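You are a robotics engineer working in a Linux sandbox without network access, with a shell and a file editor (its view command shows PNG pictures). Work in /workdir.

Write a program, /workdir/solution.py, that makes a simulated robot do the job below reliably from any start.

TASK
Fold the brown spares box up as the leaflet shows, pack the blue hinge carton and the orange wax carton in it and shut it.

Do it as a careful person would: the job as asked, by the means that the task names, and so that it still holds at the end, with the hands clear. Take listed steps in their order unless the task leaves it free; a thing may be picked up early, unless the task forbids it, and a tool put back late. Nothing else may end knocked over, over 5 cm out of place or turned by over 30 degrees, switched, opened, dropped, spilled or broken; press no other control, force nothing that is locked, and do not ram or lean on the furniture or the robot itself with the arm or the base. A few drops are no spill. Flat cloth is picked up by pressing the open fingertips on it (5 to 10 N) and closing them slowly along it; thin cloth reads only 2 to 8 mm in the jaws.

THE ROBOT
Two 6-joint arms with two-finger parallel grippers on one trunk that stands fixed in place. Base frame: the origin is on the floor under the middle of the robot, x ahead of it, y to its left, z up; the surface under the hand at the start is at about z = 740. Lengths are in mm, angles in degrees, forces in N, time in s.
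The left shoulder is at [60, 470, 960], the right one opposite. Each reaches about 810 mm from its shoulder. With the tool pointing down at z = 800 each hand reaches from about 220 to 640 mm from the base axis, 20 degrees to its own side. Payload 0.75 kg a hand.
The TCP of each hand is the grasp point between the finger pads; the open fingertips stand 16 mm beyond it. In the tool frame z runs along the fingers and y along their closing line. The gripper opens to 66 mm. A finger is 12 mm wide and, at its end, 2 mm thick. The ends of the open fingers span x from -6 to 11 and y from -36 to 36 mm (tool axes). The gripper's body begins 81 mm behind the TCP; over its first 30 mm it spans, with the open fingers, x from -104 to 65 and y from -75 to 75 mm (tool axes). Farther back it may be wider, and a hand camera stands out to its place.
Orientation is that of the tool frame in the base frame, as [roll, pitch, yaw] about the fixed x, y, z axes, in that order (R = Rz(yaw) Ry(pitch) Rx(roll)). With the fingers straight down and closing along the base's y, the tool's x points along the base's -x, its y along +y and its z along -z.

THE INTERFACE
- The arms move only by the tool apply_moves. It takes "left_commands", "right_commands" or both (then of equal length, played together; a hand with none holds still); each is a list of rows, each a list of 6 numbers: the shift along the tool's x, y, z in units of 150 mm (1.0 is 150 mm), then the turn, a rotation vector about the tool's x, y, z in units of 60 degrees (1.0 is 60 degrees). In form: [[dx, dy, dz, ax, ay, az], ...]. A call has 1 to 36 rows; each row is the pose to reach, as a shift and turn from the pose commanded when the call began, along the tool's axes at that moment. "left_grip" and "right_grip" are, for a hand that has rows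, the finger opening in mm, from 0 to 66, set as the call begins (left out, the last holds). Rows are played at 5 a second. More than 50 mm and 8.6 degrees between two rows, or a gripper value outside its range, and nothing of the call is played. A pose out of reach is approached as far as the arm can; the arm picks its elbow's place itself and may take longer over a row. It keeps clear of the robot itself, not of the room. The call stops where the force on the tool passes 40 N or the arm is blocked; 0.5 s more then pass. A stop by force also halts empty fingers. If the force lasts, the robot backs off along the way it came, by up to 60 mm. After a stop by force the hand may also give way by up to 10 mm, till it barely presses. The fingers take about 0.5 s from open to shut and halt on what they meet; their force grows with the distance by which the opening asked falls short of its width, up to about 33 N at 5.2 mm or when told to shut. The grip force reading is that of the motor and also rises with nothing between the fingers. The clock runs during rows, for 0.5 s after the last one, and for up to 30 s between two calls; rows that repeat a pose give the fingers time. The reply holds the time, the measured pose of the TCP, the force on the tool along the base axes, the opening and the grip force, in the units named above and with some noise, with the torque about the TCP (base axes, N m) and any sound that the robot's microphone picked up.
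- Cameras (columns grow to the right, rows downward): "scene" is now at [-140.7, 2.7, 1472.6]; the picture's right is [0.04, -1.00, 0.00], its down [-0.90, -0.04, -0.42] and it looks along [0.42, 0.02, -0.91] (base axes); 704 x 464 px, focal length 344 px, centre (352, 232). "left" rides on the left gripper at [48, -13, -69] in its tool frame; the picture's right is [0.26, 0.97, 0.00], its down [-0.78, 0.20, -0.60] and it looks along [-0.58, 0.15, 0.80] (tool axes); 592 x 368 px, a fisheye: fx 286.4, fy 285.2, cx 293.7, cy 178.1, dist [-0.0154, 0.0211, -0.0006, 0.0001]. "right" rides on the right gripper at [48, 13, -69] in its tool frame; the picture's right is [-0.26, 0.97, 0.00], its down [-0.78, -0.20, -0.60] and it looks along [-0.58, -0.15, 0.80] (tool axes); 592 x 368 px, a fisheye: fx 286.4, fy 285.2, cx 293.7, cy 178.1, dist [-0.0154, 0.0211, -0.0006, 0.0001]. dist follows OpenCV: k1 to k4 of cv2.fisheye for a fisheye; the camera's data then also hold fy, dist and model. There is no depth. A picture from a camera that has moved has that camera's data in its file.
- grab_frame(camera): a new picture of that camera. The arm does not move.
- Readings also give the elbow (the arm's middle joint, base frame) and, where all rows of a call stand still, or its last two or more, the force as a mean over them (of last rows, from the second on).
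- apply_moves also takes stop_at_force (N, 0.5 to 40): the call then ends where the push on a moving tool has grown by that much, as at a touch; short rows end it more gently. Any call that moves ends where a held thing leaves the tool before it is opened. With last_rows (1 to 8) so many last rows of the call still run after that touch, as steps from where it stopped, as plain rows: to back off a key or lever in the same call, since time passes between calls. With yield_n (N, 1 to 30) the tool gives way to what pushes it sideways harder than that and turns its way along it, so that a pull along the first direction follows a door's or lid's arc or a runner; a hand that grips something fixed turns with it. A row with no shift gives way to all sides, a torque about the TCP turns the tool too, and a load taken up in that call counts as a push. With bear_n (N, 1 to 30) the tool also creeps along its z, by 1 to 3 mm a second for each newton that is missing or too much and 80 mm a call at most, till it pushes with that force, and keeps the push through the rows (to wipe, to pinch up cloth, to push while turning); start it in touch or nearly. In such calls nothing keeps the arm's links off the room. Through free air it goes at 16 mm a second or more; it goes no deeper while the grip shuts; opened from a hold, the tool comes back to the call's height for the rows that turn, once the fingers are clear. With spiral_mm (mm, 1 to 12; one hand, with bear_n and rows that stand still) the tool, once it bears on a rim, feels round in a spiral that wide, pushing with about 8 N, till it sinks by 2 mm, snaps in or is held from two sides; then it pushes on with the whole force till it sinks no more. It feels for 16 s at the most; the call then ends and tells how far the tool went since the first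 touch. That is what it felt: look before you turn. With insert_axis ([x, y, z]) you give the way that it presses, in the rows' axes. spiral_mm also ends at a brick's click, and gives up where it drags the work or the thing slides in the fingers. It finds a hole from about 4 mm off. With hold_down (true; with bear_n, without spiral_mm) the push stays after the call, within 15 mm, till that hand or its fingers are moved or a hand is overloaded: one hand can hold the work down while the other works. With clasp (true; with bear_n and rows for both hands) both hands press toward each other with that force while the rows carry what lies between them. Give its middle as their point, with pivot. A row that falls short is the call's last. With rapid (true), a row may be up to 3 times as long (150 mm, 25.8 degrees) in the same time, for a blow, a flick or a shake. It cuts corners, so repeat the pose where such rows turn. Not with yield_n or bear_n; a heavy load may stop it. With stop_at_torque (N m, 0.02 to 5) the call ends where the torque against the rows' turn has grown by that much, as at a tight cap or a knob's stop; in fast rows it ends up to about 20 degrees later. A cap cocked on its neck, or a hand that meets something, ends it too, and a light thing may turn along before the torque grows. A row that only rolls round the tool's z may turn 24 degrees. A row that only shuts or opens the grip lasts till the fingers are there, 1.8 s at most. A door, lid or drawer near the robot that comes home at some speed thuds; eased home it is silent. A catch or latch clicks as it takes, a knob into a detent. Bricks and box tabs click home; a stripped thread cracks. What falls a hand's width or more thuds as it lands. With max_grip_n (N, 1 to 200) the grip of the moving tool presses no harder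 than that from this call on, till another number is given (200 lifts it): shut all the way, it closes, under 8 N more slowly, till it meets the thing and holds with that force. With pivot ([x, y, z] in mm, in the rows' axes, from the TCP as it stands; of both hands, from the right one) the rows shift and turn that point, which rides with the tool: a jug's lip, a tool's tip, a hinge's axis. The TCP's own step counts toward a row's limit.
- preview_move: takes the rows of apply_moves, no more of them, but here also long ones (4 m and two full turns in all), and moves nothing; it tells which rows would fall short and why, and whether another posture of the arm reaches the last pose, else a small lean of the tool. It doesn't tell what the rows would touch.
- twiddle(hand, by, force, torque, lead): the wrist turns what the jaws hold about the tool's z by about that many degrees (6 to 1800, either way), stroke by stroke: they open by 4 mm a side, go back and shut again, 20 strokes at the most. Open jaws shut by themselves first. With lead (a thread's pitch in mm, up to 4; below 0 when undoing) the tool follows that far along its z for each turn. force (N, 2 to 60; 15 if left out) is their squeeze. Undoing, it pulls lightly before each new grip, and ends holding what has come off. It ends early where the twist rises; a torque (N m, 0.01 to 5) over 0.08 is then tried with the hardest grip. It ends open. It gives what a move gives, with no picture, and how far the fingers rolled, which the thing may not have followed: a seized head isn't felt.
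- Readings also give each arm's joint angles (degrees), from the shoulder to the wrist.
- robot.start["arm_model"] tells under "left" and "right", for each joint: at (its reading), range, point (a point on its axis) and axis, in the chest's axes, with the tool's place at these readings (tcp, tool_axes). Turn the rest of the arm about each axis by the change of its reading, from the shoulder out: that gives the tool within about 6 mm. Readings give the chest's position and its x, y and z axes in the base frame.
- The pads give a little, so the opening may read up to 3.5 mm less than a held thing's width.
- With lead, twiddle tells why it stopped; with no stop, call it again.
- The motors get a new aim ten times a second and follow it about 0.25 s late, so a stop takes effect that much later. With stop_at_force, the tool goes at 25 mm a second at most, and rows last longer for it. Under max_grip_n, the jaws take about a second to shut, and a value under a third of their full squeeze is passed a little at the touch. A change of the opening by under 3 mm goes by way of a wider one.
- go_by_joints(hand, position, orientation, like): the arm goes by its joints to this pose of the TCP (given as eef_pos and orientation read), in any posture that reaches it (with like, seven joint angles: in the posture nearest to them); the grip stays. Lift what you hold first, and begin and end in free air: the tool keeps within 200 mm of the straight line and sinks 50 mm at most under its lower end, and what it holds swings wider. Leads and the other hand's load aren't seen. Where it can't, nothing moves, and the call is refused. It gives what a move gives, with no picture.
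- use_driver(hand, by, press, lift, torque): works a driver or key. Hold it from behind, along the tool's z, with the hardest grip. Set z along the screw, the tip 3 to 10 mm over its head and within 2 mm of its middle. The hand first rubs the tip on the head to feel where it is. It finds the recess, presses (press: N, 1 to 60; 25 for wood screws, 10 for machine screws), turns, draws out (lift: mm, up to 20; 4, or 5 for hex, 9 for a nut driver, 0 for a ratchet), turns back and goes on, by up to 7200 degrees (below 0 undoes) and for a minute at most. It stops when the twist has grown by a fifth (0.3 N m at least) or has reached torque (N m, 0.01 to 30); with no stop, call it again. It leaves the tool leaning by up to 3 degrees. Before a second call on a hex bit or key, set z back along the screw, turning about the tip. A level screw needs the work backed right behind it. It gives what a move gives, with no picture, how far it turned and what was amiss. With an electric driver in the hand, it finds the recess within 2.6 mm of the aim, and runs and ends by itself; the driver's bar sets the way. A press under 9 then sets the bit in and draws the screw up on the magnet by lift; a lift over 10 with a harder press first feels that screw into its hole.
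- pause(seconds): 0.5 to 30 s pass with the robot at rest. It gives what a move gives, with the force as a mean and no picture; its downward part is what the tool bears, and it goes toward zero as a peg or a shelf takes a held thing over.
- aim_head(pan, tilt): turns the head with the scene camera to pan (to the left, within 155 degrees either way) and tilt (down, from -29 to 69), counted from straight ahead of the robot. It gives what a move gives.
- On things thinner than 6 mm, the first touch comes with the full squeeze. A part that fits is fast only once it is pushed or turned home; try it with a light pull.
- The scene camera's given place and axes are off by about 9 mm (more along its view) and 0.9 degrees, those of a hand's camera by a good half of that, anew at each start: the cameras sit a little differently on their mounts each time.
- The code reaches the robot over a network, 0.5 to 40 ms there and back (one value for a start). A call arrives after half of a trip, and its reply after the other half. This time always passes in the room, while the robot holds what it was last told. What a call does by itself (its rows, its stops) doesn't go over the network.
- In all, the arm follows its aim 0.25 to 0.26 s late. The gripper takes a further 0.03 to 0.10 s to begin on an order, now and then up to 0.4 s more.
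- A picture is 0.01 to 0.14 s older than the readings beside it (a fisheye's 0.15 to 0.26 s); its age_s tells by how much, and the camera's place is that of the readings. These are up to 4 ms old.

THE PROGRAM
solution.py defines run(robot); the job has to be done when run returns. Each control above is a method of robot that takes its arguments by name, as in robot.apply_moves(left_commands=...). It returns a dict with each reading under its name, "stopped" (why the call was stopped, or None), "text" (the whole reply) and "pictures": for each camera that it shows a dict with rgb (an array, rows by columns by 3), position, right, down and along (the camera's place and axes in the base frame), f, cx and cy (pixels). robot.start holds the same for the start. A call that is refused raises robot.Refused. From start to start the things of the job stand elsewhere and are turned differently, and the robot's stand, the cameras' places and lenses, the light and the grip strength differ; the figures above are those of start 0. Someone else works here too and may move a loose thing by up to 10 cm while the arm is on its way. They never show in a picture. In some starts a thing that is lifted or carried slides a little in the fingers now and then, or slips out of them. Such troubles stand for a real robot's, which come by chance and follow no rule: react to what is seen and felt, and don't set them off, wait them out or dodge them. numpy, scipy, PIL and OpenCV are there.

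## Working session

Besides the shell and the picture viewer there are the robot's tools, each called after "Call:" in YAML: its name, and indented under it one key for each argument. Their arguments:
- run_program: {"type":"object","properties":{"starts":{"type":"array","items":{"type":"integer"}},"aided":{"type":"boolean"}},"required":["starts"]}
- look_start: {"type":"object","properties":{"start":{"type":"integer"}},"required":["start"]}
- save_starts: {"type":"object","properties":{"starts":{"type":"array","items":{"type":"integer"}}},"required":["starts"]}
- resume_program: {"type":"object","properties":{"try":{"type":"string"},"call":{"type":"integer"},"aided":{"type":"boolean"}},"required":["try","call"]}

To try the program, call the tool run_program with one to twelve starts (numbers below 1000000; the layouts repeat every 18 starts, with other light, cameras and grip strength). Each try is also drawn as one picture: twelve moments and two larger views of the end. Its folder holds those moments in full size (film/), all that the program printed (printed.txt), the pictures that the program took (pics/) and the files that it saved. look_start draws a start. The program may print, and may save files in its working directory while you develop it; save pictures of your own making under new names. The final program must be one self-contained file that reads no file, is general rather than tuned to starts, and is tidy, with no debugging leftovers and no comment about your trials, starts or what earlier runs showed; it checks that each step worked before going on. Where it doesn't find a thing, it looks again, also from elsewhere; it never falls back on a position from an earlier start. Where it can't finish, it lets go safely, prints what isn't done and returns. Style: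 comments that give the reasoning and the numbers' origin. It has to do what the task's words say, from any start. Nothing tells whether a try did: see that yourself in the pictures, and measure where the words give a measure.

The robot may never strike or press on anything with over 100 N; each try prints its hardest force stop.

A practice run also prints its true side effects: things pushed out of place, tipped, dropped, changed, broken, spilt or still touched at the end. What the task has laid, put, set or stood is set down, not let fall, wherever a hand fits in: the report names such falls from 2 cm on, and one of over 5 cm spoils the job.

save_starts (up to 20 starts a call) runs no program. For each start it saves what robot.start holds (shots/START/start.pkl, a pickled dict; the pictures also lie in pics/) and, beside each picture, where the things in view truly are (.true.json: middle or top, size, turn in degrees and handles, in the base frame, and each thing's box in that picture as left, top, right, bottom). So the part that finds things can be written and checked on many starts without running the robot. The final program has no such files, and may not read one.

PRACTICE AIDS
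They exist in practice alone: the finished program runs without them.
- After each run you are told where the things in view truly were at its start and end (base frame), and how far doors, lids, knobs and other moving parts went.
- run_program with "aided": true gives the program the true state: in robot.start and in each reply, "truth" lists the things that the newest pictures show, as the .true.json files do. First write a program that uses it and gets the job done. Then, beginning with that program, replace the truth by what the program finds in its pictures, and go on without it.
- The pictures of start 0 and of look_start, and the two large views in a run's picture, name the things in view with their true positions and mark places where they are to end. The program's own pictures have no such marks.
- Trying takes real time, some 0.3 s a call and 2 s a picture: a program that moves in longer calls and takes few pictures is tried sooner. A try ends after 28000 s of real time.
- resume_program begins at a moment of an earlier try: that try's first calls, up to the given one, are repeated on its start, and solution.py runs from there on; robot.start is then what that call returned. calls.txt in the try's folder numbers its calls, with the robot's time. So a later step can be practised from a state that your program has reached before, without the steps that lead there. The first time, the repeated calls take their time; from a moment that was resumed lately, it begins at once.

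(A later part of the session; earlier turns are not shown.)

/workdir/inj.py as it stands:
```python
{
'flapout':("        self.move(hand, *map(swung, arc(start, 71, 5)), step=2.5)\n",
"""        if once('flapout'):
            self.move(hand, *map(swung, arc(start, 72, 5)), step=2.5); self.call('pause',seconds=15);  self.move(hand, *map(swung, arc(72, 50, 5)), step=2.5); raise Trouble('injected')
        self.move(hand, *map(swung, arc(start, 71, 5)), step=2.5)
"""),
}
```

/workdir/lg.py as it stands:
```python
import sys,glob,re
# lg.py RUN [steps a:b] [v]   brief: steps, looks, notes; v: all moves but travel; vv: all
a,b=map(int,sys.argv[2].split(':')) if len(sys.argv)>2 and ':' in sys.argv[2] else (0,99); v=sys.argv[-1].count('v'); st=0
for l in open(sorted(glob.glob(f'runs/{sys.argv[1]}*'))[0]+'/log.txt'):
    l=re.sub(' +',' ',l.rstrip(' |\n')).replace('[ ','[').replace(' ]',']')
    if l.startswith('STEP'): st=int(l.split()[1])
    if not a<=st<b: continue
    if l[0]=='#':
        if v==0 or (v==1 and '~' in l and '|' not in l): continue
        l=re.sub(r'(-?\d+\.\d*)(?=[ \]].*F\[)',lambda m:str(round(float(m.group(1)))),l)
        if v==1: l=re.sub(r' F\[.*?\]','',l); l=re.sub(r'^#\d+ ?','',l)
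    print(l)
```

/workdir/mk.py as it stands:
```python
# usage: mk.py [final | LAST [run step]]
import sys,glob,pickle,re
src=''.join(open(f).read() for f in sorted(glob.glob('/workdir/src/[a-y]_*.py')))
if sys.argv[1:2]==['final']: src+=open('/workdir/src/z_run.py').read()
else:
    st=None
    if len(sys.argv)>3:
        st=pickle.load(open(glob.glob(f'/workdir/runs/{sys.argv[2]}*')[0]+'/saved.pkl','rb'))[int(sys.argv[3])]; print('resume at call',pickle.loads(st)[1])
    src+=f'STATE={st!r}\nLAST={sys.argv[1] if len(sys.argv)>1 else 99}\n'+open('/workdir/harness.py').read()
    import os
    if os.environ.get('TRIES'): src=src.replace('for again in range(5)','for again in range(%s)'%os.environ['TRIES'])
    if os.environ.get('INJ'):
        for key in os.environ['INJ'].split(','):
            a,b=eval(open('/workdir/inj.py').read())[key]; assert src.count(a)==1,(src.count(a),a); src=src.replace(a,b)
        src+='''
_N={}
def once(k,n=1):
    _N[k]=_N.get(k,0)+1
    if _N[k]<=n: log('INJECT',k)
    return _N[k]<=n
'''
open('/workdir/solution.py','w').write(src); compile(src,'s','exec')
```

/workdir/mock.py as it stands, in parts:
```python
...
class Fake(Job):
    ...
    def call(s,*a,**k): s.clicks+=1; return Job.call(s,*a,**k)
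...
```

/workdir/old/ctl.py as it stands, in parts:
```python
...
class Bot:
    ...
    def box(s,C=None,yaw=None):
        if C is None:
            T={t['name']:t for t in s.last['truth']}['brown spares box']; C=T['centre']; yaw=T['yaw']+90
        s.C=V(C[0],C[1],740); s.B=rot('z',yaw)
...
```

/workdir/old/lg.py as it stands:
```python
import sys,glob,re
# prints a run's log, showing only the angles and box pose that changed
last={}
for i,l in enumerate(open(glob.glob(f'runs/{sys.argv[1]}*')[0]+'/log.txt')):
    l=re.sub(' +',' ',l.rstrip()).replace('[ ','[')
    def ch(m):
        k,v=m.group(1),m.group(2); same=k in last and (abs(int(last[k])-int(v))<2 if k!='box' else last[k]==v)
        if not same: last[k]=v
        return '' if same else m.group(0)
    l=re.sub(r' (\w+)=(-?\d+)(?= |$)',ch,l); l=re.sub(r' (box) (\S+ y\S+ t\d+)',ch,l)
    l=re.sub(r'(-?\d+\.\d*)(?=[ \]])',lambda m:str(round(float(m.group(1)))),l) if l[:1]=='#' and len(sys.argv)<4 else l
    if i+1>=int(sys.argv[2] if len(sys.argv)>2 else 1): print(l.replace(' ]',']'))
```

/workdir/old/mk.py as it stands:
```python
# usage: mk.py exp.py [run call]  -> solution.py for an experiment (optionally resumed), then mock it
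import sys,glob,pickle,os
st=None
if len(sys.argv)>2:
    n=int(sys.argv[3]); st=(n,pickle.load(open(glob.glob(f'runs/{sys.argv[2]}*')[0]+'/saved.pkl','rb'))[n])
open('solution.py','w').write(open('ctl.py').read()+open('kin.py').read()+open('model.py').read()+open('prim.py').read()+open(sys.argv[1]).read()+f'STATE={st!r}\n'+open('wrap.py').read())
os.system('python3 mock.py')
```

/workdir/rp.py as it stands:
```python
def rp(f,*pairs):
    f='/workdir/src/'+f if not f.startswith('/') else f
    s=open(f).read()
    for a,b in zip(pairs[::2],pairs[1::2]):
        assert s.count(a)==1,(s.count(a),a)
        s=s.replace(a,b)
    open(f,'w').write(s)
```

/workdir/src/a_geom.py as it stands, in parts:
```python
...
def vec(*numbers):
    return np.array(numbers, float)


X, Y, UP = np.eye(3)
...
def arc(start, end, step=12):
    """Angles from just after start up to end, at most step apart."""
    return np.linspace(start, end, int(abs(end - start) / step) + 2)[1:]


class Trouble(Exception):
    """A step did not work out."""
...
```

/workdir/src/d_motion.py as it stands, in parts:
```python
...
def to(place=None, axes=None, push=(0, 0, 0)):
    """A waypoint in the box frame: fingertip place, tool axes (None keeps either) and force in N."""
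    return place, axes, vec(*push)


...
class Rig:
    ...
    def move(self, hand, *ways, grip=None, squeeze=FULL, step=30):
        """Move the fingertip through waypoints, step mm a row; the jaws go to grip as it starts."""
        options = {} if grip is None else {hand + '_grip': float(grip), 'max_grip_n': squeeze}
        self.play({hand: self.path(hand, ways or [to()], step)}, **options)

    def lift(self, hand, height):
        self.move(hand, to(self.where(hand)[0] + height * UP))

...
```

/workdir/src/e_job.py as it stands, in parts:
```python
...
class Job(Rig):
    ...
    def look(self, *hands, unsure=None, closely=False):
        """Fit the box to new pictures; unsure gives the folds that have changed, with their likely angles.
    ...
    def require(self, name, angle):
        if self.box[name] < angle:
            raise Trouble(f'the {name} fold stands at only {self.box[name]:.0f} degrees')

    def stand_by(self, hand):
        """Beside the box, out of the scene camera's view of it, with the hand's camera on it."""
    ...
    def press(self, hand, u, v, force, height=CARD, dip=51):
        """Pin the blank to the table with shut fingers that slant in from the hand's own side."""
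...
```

View /workdir/v/a.png

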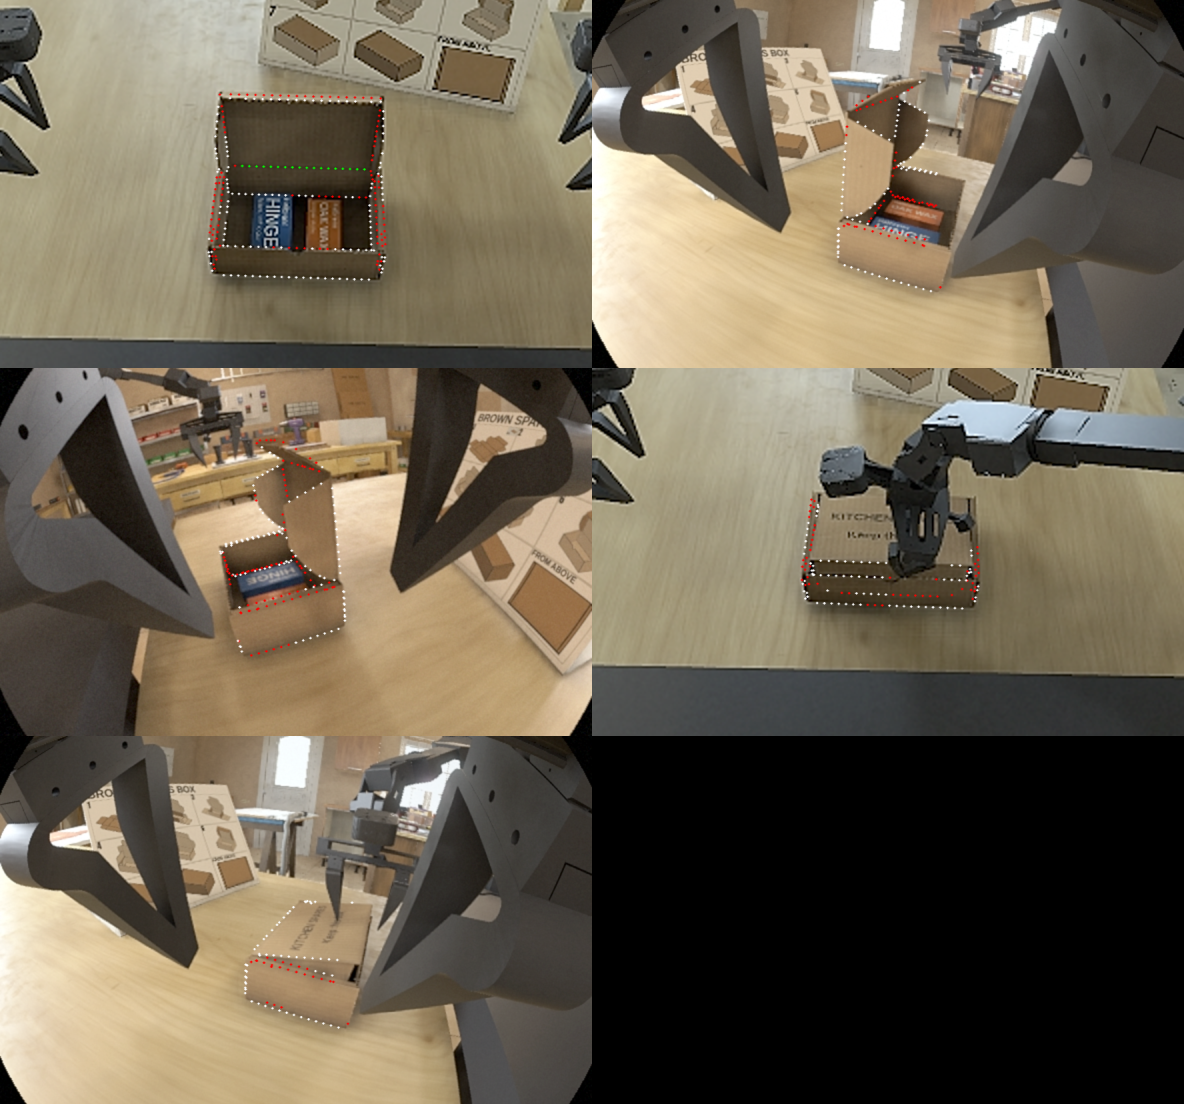

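```bash
cd /workdir && python3 - <<'E'
from rp import rp
rp('e_job.py',"self.require('flap', 45)","self.require('flap', 40)",
"""        for begin, end, step in ((start, 90, 10), (90, 135, 10), (135, 160, 2)):
            self.move(hand, *map(at, arc(begin, end, step)))
""","""        self.move(hand, *map(at, arc(start, 90, 10)))
        self.look(hand, unsure={'front': 80})       # the sliding edge drags the blank along by some 15 mm
        for begin, end, step in ((80, 135, 10), (135, 160, 2)):
            self.move(hand, *map(at, arc(begin, end, step)))
""",
"""        self.stand_by(hand)
        self.box.update({outer: 90, top: 82, inner: 98, f'{hand} front ear': 90, f'{hand} back ear': 90})
        if not self.clicks:
            raise Trouble('the tabs have not clicked home')
""","""        self.box.update(dict.fromkeys((outer, top, inner, f'{hand} front ear', f'{hand} back ear'), 90))
        if not self.clicks:
            raise Trouble('the tabs have not clicked home')
        # The tabs click a millimetre before they are right down. Fingers laid across the rim level it.
        self.press(hand, -6, 98 * s, 13, height=66, dip=20)
        self.call('pause', seconds=3)
        self.stand_by(hand)
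""")
E
python3 mock.py 99 3 | grep -E "lock_side|layout|fold_front|Try|Error"; cat mock.py | head -60
```

```text
  285 r travel:13 press:5 lock_side:29 rail-right wing 5
  328 l travel:13 press:5 lock_side:29 rail-left wing 5
layout 3 470 calls 114 pics 941 s
"""Kinematic stand-in: checks reach, joint limits and clearances of the whole plan for a layout."""
exec(open('/workdir/dv.py').read())
from scipy.spatial import cKDTree
import functools
_m=open('/workdir/model.py').read(); exec(_m[_m.index('def _boxpts'):_m.index('def pdist')].replace('def hand(','@functools.lru_cache(None)\ndef handpts('))
def pdist(P,sh,i):
    Q=(P-sh.shifts[i])@sh.turns[i]; return np.hypot(np.maximum(-depth_in(NAMES[i],Q),0),Q[:,2]-1.5)-1.5
def here():
    f=sys._getframe(1); o=[]
    while f:
        if f.f_code.co_filename.endswith('e_job.py') or f.f_code.co_name=='travel': o.append(f'{f.f_code.co_name}:{f.f_lineno-f.f_code.co_firstlineno}')
        f=f.f_back
    return o
class Mock:
    class Refused(Exception): pass
    def __init__(s,n):
        s.start=pickle.load(open(f'/workdir/shots/{n}/start.pkl','rb')); s.T={}
        for c in ('scene','left','right'): s.T.update({t['name']:t for t in json.load(open(f'/workdir/shots/{n}/pics/000_{c}.true.json'))['things']})
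        s.st=dict(s.start); s.n=s.pics=0; s.q={h:jq(s.st,h) for h in SIDE}; s.c={h:tool_pose(h,s.q[h]) for h in SIDE}; s.held={}
        s.cart={k:dict(x=s.T[k]['centre'][0],y=s.T[k]['centre'][1],yaw=s.T[k]['yaw']) for k in CARTONS}
    def check(s,h,W):
        if not hasattr(s,'job'): return
        job=s.job; sh=Shape(job.box); w=s.st[h+'_grip_width']; p,R=s.c[h]; q=s.q[h]; free=W is not None and s.free
        def note(k,d): W[k]=min(W.get(k,99),round(float(d)))
        if q[1]>70 or q[2]>178 or q[2]<12 or q[4]>126 or q[4]<-105 or abs(q[3])>175 or abs(q[5])>175: W['limit']=q.round()
        pts={n:P@R.T+p for n,P in handpts(round(w),h).items()}
        for n,P in pts.items():
            d=np.hypot(np.maximum(P[:,0]-176,0),np.maximum(abs(P[:,2]-812)-23,0)).min()
            if d<8: note(n+'-chest',d)
            if n[0]!='f' and P[:,2].min()<748: note(n+'-table',P[:,2].min()-740)
            if P[:,0].max()>610 : note(n+'-far',610-P[:,0].max()); W['at']=P[P[:,0].argmax()].round()
            for k,c in s.cart.items():
                if k in s.held: continue
                Q=(P-box_frame(c)[0])@box_frame(c)[1]-(0,0,9); d=np.linalg.norm(np.maximum(abs(Q)-CARTONS[k][1]/2,0),axis=1).min()
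                if d<(4 if any(w in s.at for w in ('pick','park','pack','set_down')) else 20): note(n+'-'+k[:4],d)
            if free:
                for i in range(len(NAMES)):
                    d=pdist(P,sh,i).min()
                    if d<8: note(n+'-'+NAMES[i],d)
        for k in s.held:
            c=compose(s.c[CARTONS[k][0]],s.held[k]); z=CARTONS[k][1]/2; P=_boxpts((-z[0],z[0]),(-z[1],z[1]),(0,2*z[2]))@c[1].T+c[0]
            for i in range(1,len(NAMES)):
                d=pdist(P,sh,i).min()
                if d<6: note(k[:4]+'-'+NAMES[i],d)
        o=OTHER[h]; B=np.vstack(list(handpts(round(s.st[o+'_grip_width']),o).values()))[::3]@s.c[o][1].T+s.c[o][0]
        d=cKDTree(B).query(np.vstack(list(pts.values()))[::3],distance_upper_bound=30)[0].min()
        if d<25: note('HANDS',d)
    def finish(s,h,W):
        if W: print(' ',s.n,h[0],s.at,*[f'{k} {v}' for k,v in W.items()])
        p,R=s.c[h]; s.st[h+'_eef_pos']=list(p); s.st[h+'_orientation']=list(Rotation.from_matrix(R).as_euler('xyz',degrees=True)); s.st[h+'_joint angles']=list(np.insert(s.q[h],2,0))
    def apply_moves(s,**k):
        s.n+=1; s.st=dict(s.st); json.dumps(k); s.at=' '.join(here()[:3]); s.free=any(w in s.at for w in ('travel','pack','carry'))
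        for h in SIDE:
            rows=k.get(h+'_commands'); W={}
            if rows is None: continue
            if h+'_grip' in k:
                g=k[h+'_grip']; m=k.get('max_grip_n'); name=[n for n in CARTONS if CARTONS[n][0]==h][0]
                if name in s.held: c=compose(s.c[h],s.held.pop(name)); s.cart[name]=dict(x=c[0][0],y=c[0][1],yaw=np.degrees(np.arctan2(c[1][1,0],c[1][0,0])))
                if (g,m)==(30,20): g=CARTONS[name][1][1]; s.held[name]=relative(s.c[h],box_frame(s.cart[name]))
                s.st[h+'_grip_width']=60 if m==12 else 55.7 if (g,m)==(44,200) else max(g,1.9)
```

```bash
cd /workdir && python3 - <<'E'
from rp import rp
rp('e_job.py',"""        self.lift(hand, 80)
        self.box.update(dict""","""        self.lift(hand, 80)
        self.stand_by(hand)
        self.box.update(dict""")
E
python3 mock.py 99 3 9 | grep -E "lock_side|layout|fold_front|Try|Error"; python3 mk.py 99
```

```text
  285 r travel:13 stand_by:7 lock_side:25 f+-right inner 4
  330 l travel:13 stand_by:7 lock_side:25 f--left inner 4
layout 3 474 calls 114 pics 953 s
  284 r travel:13 stand_by:7 lock_side:25 f+-right inner 4
  329 l travel:13 stand_by:7 lock_side:25 f--left inner 4
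layout 9 473 calls 114 pics 958 s
```

```bash
cd /workdir && python3 - <<'E'
from rp import rp
rp('e_job.py',"""        self.stand_by(hand)
        self.box.update(dict.fromkeys((outer, top, inner, f'{hand} front ear', f'{hand} back ear'), 90))
""","""        self.box.update(dict.fromkeys((outer, top, inner, f'{hand} front ear', f'{hand} back ear'), 90))
        self.stand_by(hand)
""")
E
python3 mock.py 99 3 | grep -E "lock_side|layout|fold_front|Try|Error"; python3 mk.py 99
```

```text
layout 3 474 calls 114 pics 953 s
```

Call:
run_program:
  starts: [21,27,18,20]
  aided: true

```text
start 21: the program ran to its end; ended at 996 s after 517 calls; force stops 1, the hardest at 40 N; side effects: none; picture: runs/078_start21/film.png
truly, at the start (base frame, mm): brown spares box middle [304.0, 30.0, 741.0], turned -93.0 degrees; blue hinge carton middle [433.0, 365.0, 749.0], turned 136.0 degrees; brown spares box inside top [308.0, 30.0, 743.0], turned -93.0 degrees; orange wax carton middle [458.0, -265.0, 749.0], turned 51.0 degrees; brown spares box left wall top middle [314.0, 204.0, 741.0], turned to 0.0 degrees (shut 90.0, open 0.0); brown spares box left inner wall middle [316.0, 239.0, 741.0], turned to 0.0 degrees (shut 90.0, open 0.0); brown spares box left outer wall middle [312.0, 170.0, 741.0], turned to 0.0 degrees (shut 90.0, open 0.0); brown spares box right outer wall middle [296.0, -110.0, 741.0], turned to 0.0 degrees (shut 90.0, open 0.0); brown spares box left back ear middle [408.0, 159.0, 741.0], turned to 0.0 degrees (shut 90.0, open 0.0); brown spares box right wall top middle [293.0, -145.0, 741.0], turned to 0.0 degrees (shut 90.0, open 0.0); brown spares box right front ear middle [199.0, -99.0, 741.0], turned to -0.0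 degrees (shut 90.0, open 0.0); brown spares box right inner wall middle [291.0, -179.0, 741.0], turned to 0.0 degrees (shut 90.0, open 0.0); brown spares box right back ear middle [392.0, -110.0, 741.0], turned to 0.0 degrees (shut 90.0, open 0.0); brown spares box left front ear middle [215.0, 170.0, 741.0], turned to -0.0 degrees (shut 90.0, open 0.0); brown spares box front wall middle [206.0, 36.0, 741.0], turned to 0.0 degrees (shut 90.0, open 0.0); brown spares box left lid wing middle [507.0, 139.0, 741.0], turned to 0.0 degrees (shut 90.0, open 0.0)
truly, at the end (base frame, mm): brown spares box left wall top middle [378.0, 115.0, 804.0], turned to 93.6 degrees (shut 90.0, open 0.0); brown spares box right wall top middle [380.0, -95.0, 804.0], turned to 92.1 degrees (shut 90.0, open 0.0); brown spares box left outer wall middle [378.0, 118.0, 773.0], turned to 89.6 degrees (shut 90.0, open 0.0); brown spares box left inner wall middle [378.0, 111.0, 773.0], turned to 85.7 degrees (shut 90.0, open 0.0); brown spares box right outer wall middle [380.0, -99.0, 773.0], turned to 89.6 degrees (shut 90.0, open 0.0); brown spares box left lid wing middle [377.0, 105.0, 779.0], turned to 93.8 degrees (shut 90.0, open 0.0); brown spares box right inner wall middle [380.0, -92.0, 773.0], turned to 87.3 degrees (shut 90.0, open 0.0); brown spares box right lid wing middle [379.0, -86.0, 779.0], turned to 93.0 degrees (shut 90.0, open 0.0); brown spares box lid middle [379.0, 10.0, 802.0], turned to 90.8 degrees (shut 90.0, open 0.0); brown spares box front wall middle [312.0, 9.0, 773.0], turned to 89.1 degrees (shut 90.0, open 0.0); brown spares box back wall middle [445.0, 10.0, 773.0], turned to 91.2 degrees (shut 90.0, open 0.0)
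truly, parts that move: brown spares box left wall top turns from 90 (shut) to 0 (open) degrees: 0 at the start, -0.7 to 99 on the way, 93.6 at the end; brown spares box left inner wall turns from 90 (shut) to 0 (open) degrees: 0 at the start, 0 to 109.9 on the way, 85.7 at the end; brown spares box left outer wall turns from 90 (shut) to 0 (open) degrees: 0 at the start, -1.6 to 90.4 on the way, 89.6 at the end; brown spares box right outer wall turns from 90 (shut) to 0 (open) degrees: 0 at the start, -1.5 to 90.4 on the way, 89.6 at the end; brown spares box left back ear turns from 90 (shut) to 0 (open) degrees: 0 at the start, -76.7 to 144.5 on the way, 89.6 at the end; brown spares box right wall top turns from 90 (shut) to 0 (open) degrees: 0 at the start, -1 to 92.8 on the way, 92.1 at the end; brown spares box right front ear turns from 90 (shut) to 0 (open) degrees: -0 at the start, -75.6 to 146.1 on the way, 89.6 at the end; brown spares box right inner wall turns from 90 (shut) to 0 (open) degrees: 0 at the start, 0 to 109.6 on the way, 87.3 at the end
DONE

start 27: the program ran to its end; ended at 1058 s after 570 calls; force stops 0; side effects: none; picture: runs/078_start27/film.png
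truly, at the start (base frame, mm): brown spares box middle [317.0, 32.0, 741.0], turned -120.0 degrees; blue hinge carton middle [416.0, 393.0, 749.0], turned 44.0 degrees; brown spares box inside top [321.0, 30.0, 743.0], turned -120.0 degrees; orange wax carton middle [350.0, -379.0, 749.0], turned 29.0 degrees; brown spares box right back ear middle [333.0, -134.0, 741.0], turned to 0.0 degrees (shut 90.0, open 0.0); brown spares box right outer wall middle [247.0, -89.0, 741.0], turned to 0.0 degrees (shut 90.0, open 0.0); brown spares box back wall middle [402.0, -18.0, 741.0], turned to -0.0 degrees (shut 90.0, open 0.0); brown spares box right wall top middle [230.0, -120.0, 741.0], turned to 0.0 degrees (shut 90.0, open 0.0); brown spares box right lid wing middle [426.0, -171.0, 741.0], turned to 0.0 degrees (shut 90.0, open 0.0); brown spares box right inner wall middle [212.0, -149.0, 741.0], turned to 0.0 degrees (shut 90.0, open 0.0); brown spares box lid middle [486.0, -66.0, 741.0], turned to -0.0 degrees (shut 90.0, open 0.0); brown spares box right front ear middle [166.0, -36.0, 741.0], turned to -0.0 degrees (shut 90.0, open 0.0); brown spares box front wall middle [233.0, 81.0, 741.0], turned to 0.0 degrees (shut 90.0, open 0.0); brown spares box left front ear middle [301.0, 197.0, 741.0], turned to -0.0 degrees (shut 90.0, open 0.0); brown spares box left outer wall middle [388.0, 153.0, 741.0], turned to 0.0 degrees (shut 90.0, open 0.0); brown spares box tuck flap middle [566.0, -112.0, 741.0], turned to -0.0 degrees (shut 90.0, open 0.0)
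truly, at the end (base frame, mm): brown spares box left wall top middle [374.0, 109.0, 804.0], turned to 91.8 degrees (shut 90.0, open 0.0); brown spares box right wall top middle [377.0, -101.0, 804.0], turned to 91.7 degrees (shut 90.0, open 0.0); brown spares box left outer wall middle [374.0, 112.0, 773.0], turned to 89.6 degrees (shut 90.0, open 0.0); brown spares box left lid wing middle [374.0, 101.0, 779.0], turned to 89.0 degrees (shut 90.0, open 0.0); brown spares box left inner wall middle [374.0, 105.0, 773.0], turned to 87.5 degrees (shut 90.0, open 0.0); brown spares box right outer wall middle [377.0, -105.0, 773.0], turned to 89.6 degrees (shut 90.0, open 0.0); brown spares box right lid wing middle [376.0, -94.0, 779.0], turned to 89.0 degrees (shut 90.0, open 0.0); brown spares box right inner wall middle [377.0, -98.0, 773.0], turned to 87.6 degrees (shut 90.0, open 0.0); brown spares box lid middle [376.0, 4.0, 802.0], turned to 90.8 degrees (shut 90.0, open 0.0); brown spares box front wall middle [309.0, 3.0, 773.0], turned to 89.1 degrees (shut 90.0, open 0.0)
truly, parts that move: brown spares box right back ear turns from 90 (shut) to 0 (open) degrees: 0 at the start, -68.8 to 144.9 on the way, 89.6 at the end; brown spares box right outer wall turns from 90 (shut) to 0 (open) degrees: 0 at the start, -2.8 to 90.4 on the way, 89.6 at the end; brown spares box back wall turns from 90 (shut) to 0 (open) degrees: -0 at the start, -0.4 to 159.3 on the way, 91.2 at the end; brown spares box right wall top turns from 90 (shut) to 0 (open) degrees: 0 at the start, -0.7 to 98.8 on the way, 91.7 at the end; brown spares box right lid wing turns from 90 (shut) to 0 (open) degrees: 0 at the start, -15.8 to 162.3 on the way, 89 at the end; brown spares box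 right inner wall turns from 90 (shut) to 0 (open) degrees: 0 at the start, 0 to 110.6 on the way, 87.6 at the end; brown spares box lid turns from 90 (shut) to 0 (open) degrees: -0 at the start, -9.8 to 90.9 on the way, 90.8 at the end; brown spares box right front ear turns from 90 (shut) to 0 (open) degrees: -0 at the start, -75.2 to 147.8 on the way, 89.6 at the end
Trying to pack the blue hinge carton: stopped in row 5 (left hand): the held thing left the tool; the commanded pose is now the measured one
DONE

start 18: the program ran to its end; ended at 1059 s after 551 calls; force stops 0; side effects: none; picture: runs/078_start18/film.png
truly, at the start (base frame, mm): brown spares box middle [314.0, 32.0, 741.0], turned -121.0 degrees; blue hinge carton middle [344.0, 340.0, 749.0], turned -114.0 degrees; brown spares box inside top [318.0, 30.0, 743.0], turned -121.0 degrees; orange wax carton middle [314.0, -330.0, 749.0], turned 132.0 degrees; brown spares box right back ear middle [328.0, -134.0, 741.0], turned to 0.0 degrees (shut 90.0, open 0.0); brown spares box right lid wing middle [420.0, -173.0, 741.0], turned to 0.0 degrees (shut 90.0, open 0.0); brown spares box right outer wall middle [242.0, -88.0, 741.0], turned to 0.0 degrees (shut 90.0, open 0.0); brown spares box right wall top middle [224.0, -118.0, 741.0], turned to 0.0 degrees (shut 90.0, open 0.0); brown spares box right inner wall middle [207.0, -148.0, 741.0], turned to 0.0 degrees (shut 90.0, open 0.0); brown spares box back wall middle [398.0, -19.0, 741.0], turned to -0.0 degrees (shut 90.0, open 0.0); brown spares box lid middle [481.0, -68.0, 741.0], turned to -0.0 degrees (shut 90.0, open 0.0); brown spares box left front ear middle [300.0, 197.0, 741.0], turned to -0.0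 degrees (shut 90.0, open 0.0); brown spares box left outer wall middle [386.0, 152.0, 741.0], turned to 0.0 degrees (shut 90.0, open 0.0); brown spares box left wall top middle [404.0, 182.0, 741.0], turned to 0.0 degrees (shut 90.0, open 0.0); brown spares box right front ear middle [162.0, -34.0, 741.0], turned to -0.0 degrees (shut 90.0, open 0.0); brown spares box front wall middle [230.0, 82.0, 741.0], turned to 0.0 degrees (shut 90.0, open 0.0)
truly, at the end (base frame, mm): brown spares box left wall top middle [379.0, 115.0, 804.0], turned to 93.2 degrees (shut 90.0, open 0.0); brown spares box right wall top middle [380.0, -96.0, 804.0], turned to 91.9 degrees (shut 90.0, open 0.0); brown spares box left outer wall middle [379.0, 118.0, 773.0], turned to 89.6 degrees (shut 90.0, open 0.0); brown spares box right outer wall middle [380.0, -99.0, 773.0], turned to 89.6 degrees (shut 90.0, open 0.0); brown spares box left lid wing middle [379.0, 107.0, 779.0], turned to 89.0 degrees (shut 90.0, open 0.0); brown spares box left inner wall middle [379.0, 111.0, 773.0], turned to 86.2 degrees (shut 90.0, open 0.0); brown spares box right lid wing middle [380.0, -88.0, 779.0], turned to 89.8 degrees (shut 90.0, open 0.0); brown spares box right inner wall middle [380.0, -92.0, 773.0], turned to 87.4 degrees (shut 90.0, open 0.0); brown spares box lid middle [380.0, 9.0, 802.0], turned to 90.8 degrees (shut 90.0, open 0.0); brown spares box front wall middle [313.0, 9.0, 773.0], turned to 89.1 degrees (shut 90.0, open 0.0); brown spares box back wall middle [446.0, 10.0, 773.0], turned to 91.2 degrees (shut 90.0, open 0.0)
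truly, parts that move: brown spares box right back ear turns from 90 (shut) to 0 (open) degrees: 0 at the start, -76.2 to 145.4 on the way, 89.6 at the end; brown spares box right lid wing turns from 90 (shut) to 0 (open) degrees: 0 at the start, -18.4 to 161 on the way, 89.8 at the end; brown spares box right outer wall turns from 90 (shut) to 0 (open) degrees: 0 at the start, -1.8 to 90.4 on the way, 89.6 at the end; brown spares box right wall top turns from 90 (shut) to 0 (open) degrees: 0 at the start, -0.9 to 98.5 on the way, 91.9 at the end; brown spares box right inner wall turns from 90 (shut) to 0 (open) degrees: 0 at the start, 0 to 110.3 on the way, 87.4 at the end; brown spares box back wall turns from 90 (shut) to 0 (open) degrees: -0 at the start, -0.6 to 161.6 on the way, 91.2 at the end; brown spares box lid turns from 90 (shut) to 0 (open) degrees: -0 at the start, -15.3 to 90.9 on the way, 90.8 at the end; brown spares box left front ear turns from 90 (shut) to 0 (open) degrees: -0 at the start, -75.5 to 147.3 on the way, 89.6 at the end
Trying to pack the blue hinge carton: the blue hinge carton has slid in the jaws
DONE

start 20: the program ran to its end; ended at 1034 s after 545 calls; force stops 1, the hardest at 45 N; side effects: none; picture: runs/078_start20/film.png
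truly, at the start (base frame, mm): brown spares box middle [301.0, -116.0, 741.0], turned -73.0 degrees; blue hinge carton middle [240.0, 282.0, 749.0], turned -167.0 degrees; brown spares box inside top [305.0, -115.0, 743.0], turned -73.0 degrees; orange wax carton middle [247.0, -415.0, 749.0], turned 42.0 degrees; brown spares box left back ear middle [354.0, 41.0, 741.0], turned to 0.0 degrees (shut 90.0, open 0.0); brown spares box left lid wing middle [453.0, 57.0, 741.0], turned to 0.0 degrees (shut 90.0, open 0.0); brown spares box left outer wall middle [260.0, 18.0, 741.0], turned to 0.0 degrees (shut 90.0, open 0.0); brown spares box left wall top middle [249.0, 51.0, 741.0], turned to 0.0 degrees (shut 90.0, open 0.0); brown spares box left inner wall middle [239.0, 84.0, 741.0], turned to 0.0 degrees (shut 90.0, open 0.0); brown spares box right inner wall middle [363.0, -316.0, 741.0], turned to 0.0 degrees (shut 90.0, open 0.0); brown spares box back wall middle [395.0, -87.0, 741.0], turned to -0.0 degrees (shut 90.0, open 0.0); brown spares box right wall top middle [353.0, -283.0, 741.0], turned to 0.0 degrees (shut 90.0, open 0.0); brown spares box right outer wall middle [342.0, -250.0, 741.0], turned to 0.0 degrees (shut 90.0, open 0.0); brown spares box lid middle [487.0, -58.0, 741.0], turned to -0.0 degrees (shut 90.0, open 0.0); brown spares box right front ear middle [248.0, -273.0, 741.0], turned to -0.0 degrees (shut 90.0, open 0.0); brown spares box left front ear middle [169.0, -16.0, 741.0], turned to -0.0 degrees (shut 90.0, open 0.0)
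truly, at the end (base frame, mm): brown spares box left wall top middle [385.0, 105.0, 804.0], turned to 94.7 degrees (shut 90.0, open 0.0); brown spares box right wall top middle [381.0, -106.0, 804.0], turned to 92.0 degrees (shut 90.0, open 0.0); brown spares box left outer wall middle [385.0, 108.0, 773.0], turned to 89.6 degrees (shut 90.0, open 0.0); brown spares box right outer wall middle [381.0, -109.0, 773.0], turned to 89.6 degrees (shut 90.0, open 0.0); brown spares box left lid wing middle [385.0, 96.0, 779.0], turned to 90.4 degrees (shut 90.0, open 0.0); brown spares box left inner wall middle [385.0, 101.0, 773.0], turned to 84.6 degrees (shut 90.0, open 0.0); brown spares box right inner wall middle [381.0, -102.0, 773.0], turned to 87.3 degrees (shut 90.0, open 0.0); brown spares box right lid wing middle [381.0, -97.0, 779.0], turned to 92.1 degrees (shut 90.0, open 0.0); brown spares box lid middle [383.0, 0.0, 802.0], turned to 90.8 degrees (shut 90.0, open 0.0); brown spares box front wall middle [316.0, 1.0, 773.0], turned to 89.1 degrees (shut 90.0, open 0.0)
truly, parts that move: brown spares box left back ear turns from 90 (shut) to 0 (open) degrees: 0 at the start, -71.7 to 145 on the way, 89.6 at the end; brown spares box left lid wing turns from 90 (shut) to 0 (open) degrees: 0 at the start, 0 to 160.8 on the way, 90.4 at the end; brown spares box left outer wall turns from 90 (shut) to 0 (open) degrees: 0 at the start, -3.4 to 90.4 on the way, 89.6 at the end; brown spares box left wall top turns from 90 (shut) to 0 (open) degrees: 0 at the start, -0.9 to 98.9 on the way, 94.7 at the end; brown spares box left inner wall turns from 90 (shut) to 0 (open) degrees: 0 at the start, 0 to 109.2 on the way, 84.6 at the end; brown spares box right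 inner wall turns from 90 (shut) to 0 (open) degrees: 0 at the start, 0 to 110 on the way, 87.3 at the end; brown spares box back wall turns from 90 (shut) to 0 (open) degrees: -0 at the start, -0.5 to 160.1 on the way, 91.2 at the end; brown spares box right wall top turns from 90 (shut) to 0 (open) degrees: 0 at the start, -0.8 to 92.7 on the way, 92 at the end
Trying to move the cartons aside: stopped in row 3 (left hand): the force on the tool passed its limit at 45 N (the readings are from after the stop); the commanded pose is now the measured one
DONE
```

```bash
cd /workdir; for r in 21 27 18 20; do echo == $r; python3 lg.py 078_start$r | grep -E "STOP.*force|PRINT|NOTE" | cut -c1-110; python3 lg.py 078_start$r 6:7 v | grep -E "LOOK|:25|:28" | cut -c1-140;  python3 lg.py 078_start$r 11:14 v | grep -E "press|let_go:9" | cut -c1-140; done
```

```text
== 21
STOP 116 stopped in row 1 (left hand): the force on the tool passed its limit at 40 N (the readings
NOTE 299 heard click, click
NOTE 344 heard click, click
PRINT DONE
fold_front:25 R[-69 -36 53] e[-1 6 4] w66.1/1 | x=361 y=27 yaw=17 front=78 back=20
LOOK6 #157 [359.4 22.4 16.3] err [-1.6 -4.6 -0.2] front=79/78 rfe=16/6
fold_front:28 R[-32 -37 39] e[-3 5 -3] w66.1/1 | rfe=-0 front=135
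fold_front:28 R[-21 -37 24] e[-6 5 2] w66.1/2 | rfe=-62 lfe=-62 front=157
LOOK7 #165 [361.8 23.4 17.] err [-0.8 -3.8 -0.5] front=93/96 lfe=-42/-43 rfe=-41/-43
press:10 R[-7 -95 65] e[-1 3 -1] w0.0/26 | ri=86
let_go:9 R[6 -133 121] e[3 2 2] w0.0/26
press:10 L[-6 96 66] e[0 -2 0] w0.0/26 | lt=92 li=89
let_go:9 L[3 135 121] e[0 1 1] w0.0/26
== 27
NOTE 309 heard click, click
NOTE 366 heard click, click
PRINT Trying to pack the blue hinge carton: stopped in row 5 (left hand): the held thing left the tool; the co
PRINT DONE
fold_front:25 R[-69 -40 49] e[-1 2 0] w66.0/0 | x=357 yaw=17 front=77
LOOK6 #152 [360.8 20.1 16.4] err [3.8 0.9 -0.3] front=80/78 rfe=14/6
fold_front:28 R[-32 -38 39] e[-4 4 -3] w66.0/0 | x=359 yaw=17 rfe=-0 front=134
fold_front:28 R[-22 -37 25] e[-6 5 3] w66.0/0 | rfe=-59 front=156 lfe=-59
LOOK7 #160 [364.5 20. 17.3] err [5.1 0. -0.2] front=94/96 lfe=-46/-43 rfe=-45/-43
press:10 R[-7 -95 65] e[-1 3 0] w0.0/23 | rt=92 ri=88
let_go:9 R[5 -136 120] e[3 -2 0] w0.0/24
press:10 L[-8 96 65] e[-2 -2 -1] w0.0/27 | li=87 lt=94
let_go:9 L[5 137 120] e[3 2 1] w0.0/26
== 18
NOTE 295 heard click, click
NOTE 349 heard click, click
PRINT Trying to pack the blue hinge carton: the blue hinge carton has slid in the jaws
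PRINT DONE
fold_front:25 R[-70 -39 49] e[-2 3 0] w65.9/2 | x=358 y=30 yaw=18 front=77
LOOK6 #151 [358.8 23.2 16.7] err [0.4 -6.4 -0.9] front=80/77 rfe=15/6
fold_front:28 R[-33 -38 39] e[-4 4 -2] w65.9/1 | x=361 yaw=19 rfe=0 front=134
fold_front:28 R[-21 -37 24] e[-6 5 2] w65.9/2 | lfe=-63 rfe=-63 front=157
LOOK7 #159 [362. 23.4 17.9] err [1. -6.3 -0.9] front=95/96 lfe=-44/-43 rfe=-44/-43
press:10 R[-7 -95 65] e[-1 3 -1] w0.0/24 | rt=94 ri=86
let_go:9 R[1 -136 120] e[-1 -1 0] w0.0/24
press:10 L[-7 95 65] e[-1 -3 -1] w0.0/24 | lt=94 li=86
let_go:9 L[9 134 120] e[7 -1 0] w0.0/24
== 20
STOP 69 stopped in row 3 (left hand): the force on the tool passed its limit at 45 N (the readings
PRINT Trying to move the cartons aside: stopped in row 3 (left hand): the force on the tool passed its limit a
NOTE 331 heard click, click
NOTE 376 heard click, click
PRINT DONE
fold_front:25 R[-71 -37 52] e[-3 5 3] w66.0/0 | x=364 y=20 yaw=17 front=76
LOOK7 #173 [359.6 23.4 17.4] err [-4.8 3.2 -0.] front=72/76 rfe=17/6
fold_front:28 R[-33 -36 40] e[-4 6 -2] w66.0/0 | x=366 rfe=-0 front=134
fold_front:28 R[-22 -36 25] e[-6 6 3] w66.0/0 | rfe=-61 lfe=-61 front=157
LOOK8 #181 [363.2 23.9 18.1] err [-2.9 3.7 0.2] front=92/96 lfe=-45/-43 rfe=-42/-43
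press:10 R[-8 -96 65] e[-2 2 -1] w0.0/26 | ri=86
let_go:9 R[4 -136 120] e[1 -1 1] w0.0/26
press:10 L[-6 96 65] e[0 -2 -1] w0.0/26 | lt=94 li=85
let_go:9 L[4 137 120] e[2 2 0] w0.0/26
```

```bash
cd /workdir && python3 lg.py 078_start27 14:15 v | cut -c1-150 | sed -n 3,30p;  python3 lg.py 078_start18 14:15 v | cut -c1-150 | sed -n 3,24p; python3 lg.py 078_start20 1:2 v | cut -c1-150 | head -12;  python3 lg.py 078_start21 3:4 vv | grep -B3 -A4 STOP | cut -c1-150; python3 lg.py 078_start27 13:14 v | cut -c1-130
```

```text
let_go:7 R[-100 -90 98] e[0 2 -1] w29.6/0
CARTON blue 78 [328.6 441.7 89.7] ([320.0, 440.0, 749.0], -90.0, 0) ['0.94']
CARTON blue 79 [325. 440.5 90.] ([320.0, 440.0, 749.0], -90.0, 0) ['0.94']
pick:13 L[-103 443 6] e[-1 1 1] w66.0/0
pick:14 L[-103 443 5] e[-1 1 0] w51.2/20
CARTON blue 80 [325.9 438.7 89.3] ([319.0, 440.0, 749.0], -90.0, 0) ['0.97']
SEAT [1.6 -2.1 5.4]
pick:17 L[-103 442 19] e[-1 1 0] w52.4/0
LOOK23 #393 [422.6 -2.2 -0.9] err [3.8 -0.6 -0.4]
STOP 394 stopped in row 5 (left hand): the held thing left the tool; the commanded pose is now the
carry:4 L[-98 422 19] e[-68 237 0] w30.0/1
PRINT Trying to pack the blue hinge carton: stopped in row 5 (left hand): the held thing left the tool; the commanded pose is now the measured one
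BYJ 395 left back_off
back_off:14 L[-98 422 19] e[0 0 0] w45.6/0
back_off:15 L[-99 423 109] e[-1 1 -1] w45.6/0
BYJ 399 right back_off
back_off:14 R[-70 -289 189] e[0 0 0] w65.6/0
back_off:15 R[-70 -289 189] e[0 0 0] w65.6/0
LOOK24 #407 [422.3 -2.1 -0.6] err [3.3 -0.4 -0.1]
CARTON blue 85 [346.8 422.4 78.7] ([341.0, 422.0, 749.0], -101.0, 0) ['0.93']
CARTON blue 86 [346. 421.6 78.6] ([341.0, 422.0, 749.0], -101.0, 0) ['0.99']
pick:13 L[-80 424 5] e[0 1 0] w65.6/0
pick:14 L[-81 424 4] e[0 1 -1] w51.2/20
CARTON blue 87 [346. 420.4 78.5] ([341.0, 422.0, 749.0], -101.0, 0) ['0.99']
SEAT [2.1 -0.7 3.5]
pick:17 L[-82 423 19] e[-1 0 0] w51.2/19
carry:4 L[-102 441 19] e[0 1 0] w51.2/19
set_down:3 L[-104 441 4] e[-2 1 0] w51.2/19
let_go:7 R[-101 -92 99] e[0 0 0] w29.7/0
CARTON blue 76 [325.5 441.5 88.2] ([317.0, 445.0, 749.0], 91.0, 0) ['0.94']
CARTON blue 77 [326. 440.5 90.] ([317.0, 445.0, 749.0], 91.0, 0) ['0.95']
pick:13 L[-101 438 7] e[-1 1 2] w65.9/0
pick:14 L[-102 439 5] e[-2 1 0] w51.3/20
CARTON blue 78 [324.4 440.3 89.4] ([315.0, 444.0, 749.0], 91.0, 0) ['0.97']
SEAT [0. -0.7 5.6]
pick:17 L[-104 438 20] e[-4 1 1] w51.3/20
LOOK22 #376 [428.5 3.1 -0.] err [-0.3 -7.9 -1.]
carry:4 L[-30 185 18] e[0 0 -1] w51.3/20
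LOOK23 #380 [428.3 3.1 0.1] err [-0.5 -7.9 -0.9]
CARTON blue 81 [406.7 186.2 3.6] ([397.0, 194.0, 760.0], -179.0, 4) ['0.98']
SEAT [6.8 1.5 6.]
PRINT Trying to pack the blue hinge carton: the blue hinge carton has slid in the jaws
BYJ 383 left back_off
back_off:10 L[-29 184 18] e[0 0 0] w51.3/20
carry:4 L[-100 436 16] e[1 0 -2] w51.3/20
set_down:3 L[-99 437 7] e[2 1 1] w51.6/20
set_down:7 L[-100 436 5] e[0 0 -1] w59.4/0
set_down:8 L[-125 434 105] e[0 -2 0] w59.4/0
BYJ 390 right back_off
back_off:14 R[-82 -294 189] e[0 0 0] w65.9/0
STEP 1 move the cartons aside after call 61 t=105
CARTON blue 18 [233.1 285.7 14.4] ([240.0, 282.0, 749.0], -167.0, 0) ['0.97']
CARTON blue 19 [235.7 284. 14.] ([240.0, 282.0, 749.0], -167.0, 0) ['0.99']
STOP 69 stopped in row 3 (left hand): the force on the tool passed its limit at 45 N (the readings
pick:13 L[61 395 18] e[0 -4 13] w65.7/0
PRINT Trying to move the cartons aside: stopped in row 3 (left hand): the force on the tool passed its limit at 45 N (the readings are from after the 
BYJ 70 left back_off
back_off:14 L[60 395 19] e[0 0 0] w66.0/0
back_off:15 L[60 395 108] e[0 0 -2] w66.0/0
BYJ 74 right back_off
back_off:14 R[-2 -179 197] e[0 0 0] w66.0/0
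back_off:15 R[-2 -180 197] e[0 0 0] w66.0/0
#113~press:5 L[18 91 74] e[0 1 0] F[1 -1 5] w0.0/24
#114 press:10 L[11 64 4] e[-1 -1 1] F[0 4 20] w0.0/24 | rbe=13 back=2
#115 start_wall:17 R[90 -136 19] e[-1 -2 -3] F[-10 -6 1] w54.3/33 | rbe=16 back=23
STOP 116 stopped in row 1 (left hand): the force on the tool passed its limit at 40 N (the readings
BYJ 116 left go_on
BYJ 117 right go_on
#119 start_wall:18 R[90 -134 22] e[0 0 -1] F[14 8 -7] w66.1/0 | rbe=12
#120 start_wall:20 R[61 -123 95] e[0 3 -1] F[12 8 -5] w66.1/0
STEP 13 lock the left wall after call 347 t=636
lock_side:9 L[-7 154 77] e[-1 0 3] w28.0/0 | lt=40
lock_side:10 L[-7 87 62] e[-1 2 -1] w28.0/0 | lfe=90 lo=90 li=21 lt=89 lbe=90
lock_side:12 L[-4 109 14] e[2 0 0] w28.8/2 | li=60 lt=99
lock_side:18 L[-6 106 18] e[0 0 -6] w8.0/32 | li=110 lt=70
lock_side:19 L[-4 106 25] e[2 1 1] w8.4/13
lock_side:20 L[-5 105 8] e[1 0 -2] w11.2/6
lock_side:18 L[-8 108 15] e[-2 3 -9] w8.4/26 | y=1 yaw=0 tilt=2 li=111 lt=69
lock_side:19 L[-5 106 26] e[2 1 2] w10.4/6 | li=109
lock_side:20 L[-4 106 10] e[2 0 0] w10.8/7 | y=-1 tilt=0
lock_side:18 L[-8 109 17] e[-2 4 -7] w8.4/24 | x=418 y=2 tilt=2 li=111
lock_side:19 L[-5 107 25] e[1 2 1] w10.0/4 | y=-0 tilt=0
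lock_side:20 L[-6 106 9] e[0 0 -1] w10.4/5 | yaw=-0
lock_side:18 L[-9 109 15] e[-3 4 -9] w8.4/25 | y=1 yaw=1 tilt=2
lock_side:19 L[-5 106 25] e[1 2 1] w10.0/4 | y=-1 tilt=0 li=109
lock_side:20 L[-6 106 8] e[0 0 -2] w10.8/6 | yaw=-0
lock_side:18 L[-9 109 15] e[-3 4 -9] w8.4/24 | y=1 yaw=0 tilt=2 li=110
lock_side:19 L[-4 106 26] e[2 1 2] w9.2/1 | y=-1 tilt=0 li=109 lt=72
NOTE 366 heard click, click
lock_side:20 L[-7 106 5] e[-1 1 -5] w9.6/3 | yaw=-0 li=99 lt=82
lock_side:23 L[-7 108 4] e[-1 3 -6] w29.6/0
lock_side:24 L[-5 106 91] e[1 1 1] w29.6/0
press:10 L[-8 96 65] e[-2 -2 -1] w0.0/27 | li=87 lt=94
let_go:9 L[5 137 120] e[3 2 1] w0.0/26
LOOK22 #377 [422.4 -2.2 -0.6] err [3.8 -0.6 -0.3] lo=89/90
```

```bash
cd /workdir && grep -H "PRINT Trying" runs/0[5-7]*/log.txt | grep -v -E "lid|injected" | sed 's/runs.//; s/.log.txt:PRINT Trying to//' | cut -c1-140; echo; for f in runs/06[5-9]* runs/07*; do n=$(grep -c "lock_side:20" $f/log.txt); [ $n -gt 0 ] && echo $f $(grep -E "lock_side:(19|20)|STEP 13" $f/log.txt | sed -E 's/.*lock_side:19.* w([0-9.\/]+).*/(\1/; s/.*lock_side:20.* w([0-9.\/]+).*/>\1)/; s/STEP.*/ | /' | tr -d '\n'); done
```

```text
052_start0 start the back wall: the right back ear is not in the jaws
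052_start0 fold up the front wall: the box is not to be seen
052_start0 fold up the back wall: the right hand cannot reach [659. -98. 836.]
052_start0 fold up the back wall: the box is not to be seen
054_start0 fold up the back wall: stopped in row 3 (left hand): the force on the tool passed its limit at 41 N (the readings are from after 
056_start0 pack the orange wax carton: the orange wax carton is not in the jaws
057_start0 pack the orange wax carton: the orange wax carton is not in the jaws
057_start0 pack the orange wax carton: the box is not to be seen
058_start0 pack the orange wax carton: the orange wax carton is not in the jaws
058_start0 pack the orange wax carton: the orange wax carton does not lie flat in the box
059_start0 pack the orange wax carton: the orange wax carton is not in the jaws
059_start0 fold the right wing: the right wing fold stands at only 16 degrees
060_start2 pack the blue hinge carton: the blue hinge carton does not lie well in the box
061_start7 start the front wall: the front fold stands at only 2 degrees
063_start12 start the back wall: the back fold stands at only -0 degrees
063_start6 fold up the front wall: the front fold stands at only 14 degrees
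063_start6 fold up the back wall: right hand out of reach, approached as far as the arm can
063_start6 fold up the back wall: right hand out of reach, approached as far as the arm can
063_start6 fold up the back wall: right hand out of reach, approached as far as the arm can
063_start8 fold up the back wall: right hand out of reach, approached as far as the arm can
063_start8 fold up the back wall: right hand out of reach, approached as far as the arm can
063_start8 fold up the back wall: right hand out of reach, approached as far as the arm can
064_start8 fold up the front wall: stopped in row 2 (right hand): the force on the tool passed its limit at 40 N (the readings are from afte
065_start5 start the back wall: the back fold stands at only 7 degrees
065_start5 lock the right wall: the tabs have not clicked home
065_start5 pack the orange wax carton: stopped in row 10 (right hand): the held thing left the tool; the commanded pose is now the measured 
065_start5 fold the right wing: the right wing fold stands at only 16 degrees
075_start13 pack the blue hinge carton: stopped in row 3 (left hand): the force on the tool passed its limit at 40 N (the readings are from 
075_start17 pack the blue hinge carton: stopped in row 15 (left hand): the held thing left the tool; the commanded pose is now the measured 
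077_start24 start the front wall: the front fold stands at only 2 degrees
078_start20 move the cartons aside: stopped in row 3 (left hand): the force on the tool passed its limit at 45 N (the readings are from afte
078_start27 pack the blue hinge carton: stopped in row 5 (left hand): the held thing left the tool; the commanded pose is now the measured o

runs/075_start13 (8.8/10>10.5/1) | (10.5/8>10.5/8)(8.8/10>9.8/1)
runs/075_start14 (10.2/4>10.4/5)(8.9/8>9.4/1)(9.4/2>9.4/2) | (10.0/4>10.7/6)(10.0/3>10.7/6)(9.3/2>9.5/2)
runs/075_start15 (10.8/8>9.9/3) | (10.2/2>11.1/3)(11.7/8>10.5/3)(10.8/3>11.1/6)(9.0/7>9.6/1)
runs/075_start17 (10.0/3>9.8/0) | (8.5/13>9.3/2)
runs/077_start19 (9.9/2>9.5/0) | (8.8/14>9.9/1)
runs/077_start22 (10.0/5>10.4/5)(9.9/4>9.5/2) | (9.5/2>9.7/3)
runs/077_start24 (8.6/13>10.8/5)(9.0/4>10.6/2) | (8.8/13>9.9/1)
runs/077_start26 (9.9/8>10.9/4)(9.9/2>9.6/2) | (13.2/14>12.2/11)(10.6/7>10.2/1)
runs/078_start18 (12.4/0>9.7/1) | (10.0/4>10.5/5)(10.0/3>10.8/6)(10.5/6>10.8/7)(9.7/1>9.7/2)
runs/078_start20 (9.9/3>10.5/5)(9.3/2>9.6/2) | (9.6/2>9.6/2)
runs/078_start21 (8.7/13>9.8/1) | (9.8/4>9.2/2)
runs/078_start27 (10.0/2>10.4/5)(9.6/2>9.6/1) | (8.4/13>11.2/6)(10.4/6>10.8/7)(10.0/4>10.4/5)(10.0/4>10.8/6)(9.2/1>9.6/3)
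```

```bash
cd /workdir && python3 - <<'E'
from rp import rp
rp('e_job.py',"""            self.move(hand, grip=9.5)
            self.move(hand, to(vec(-6, 105.5 * s, 10), push=-6 * UP), step=3)""","""            self.move(hand, to(), to(), grip=8)
            self.move(hand, to(vec(-6, 105.5 * s, 10), push=-8 * UP), step=3)""",
"self.press(hand, -6, 98 * s, 13, height=66, dip=20)","self.press(hand, -6, 98 * s, 9, height=66, dip=20)",
"((80, 135, 10), (135, 160, 2))","((80, 135, 10), (135, 155, 2))",
"arc(160, 90, 20)","arc(155, 90, 20)","so an upright wall takes 160 degrees","so an upright wall takes 155 degrees")
E
python3 mk.py 14 078_start27 11
```

```text
resume at call 299
```

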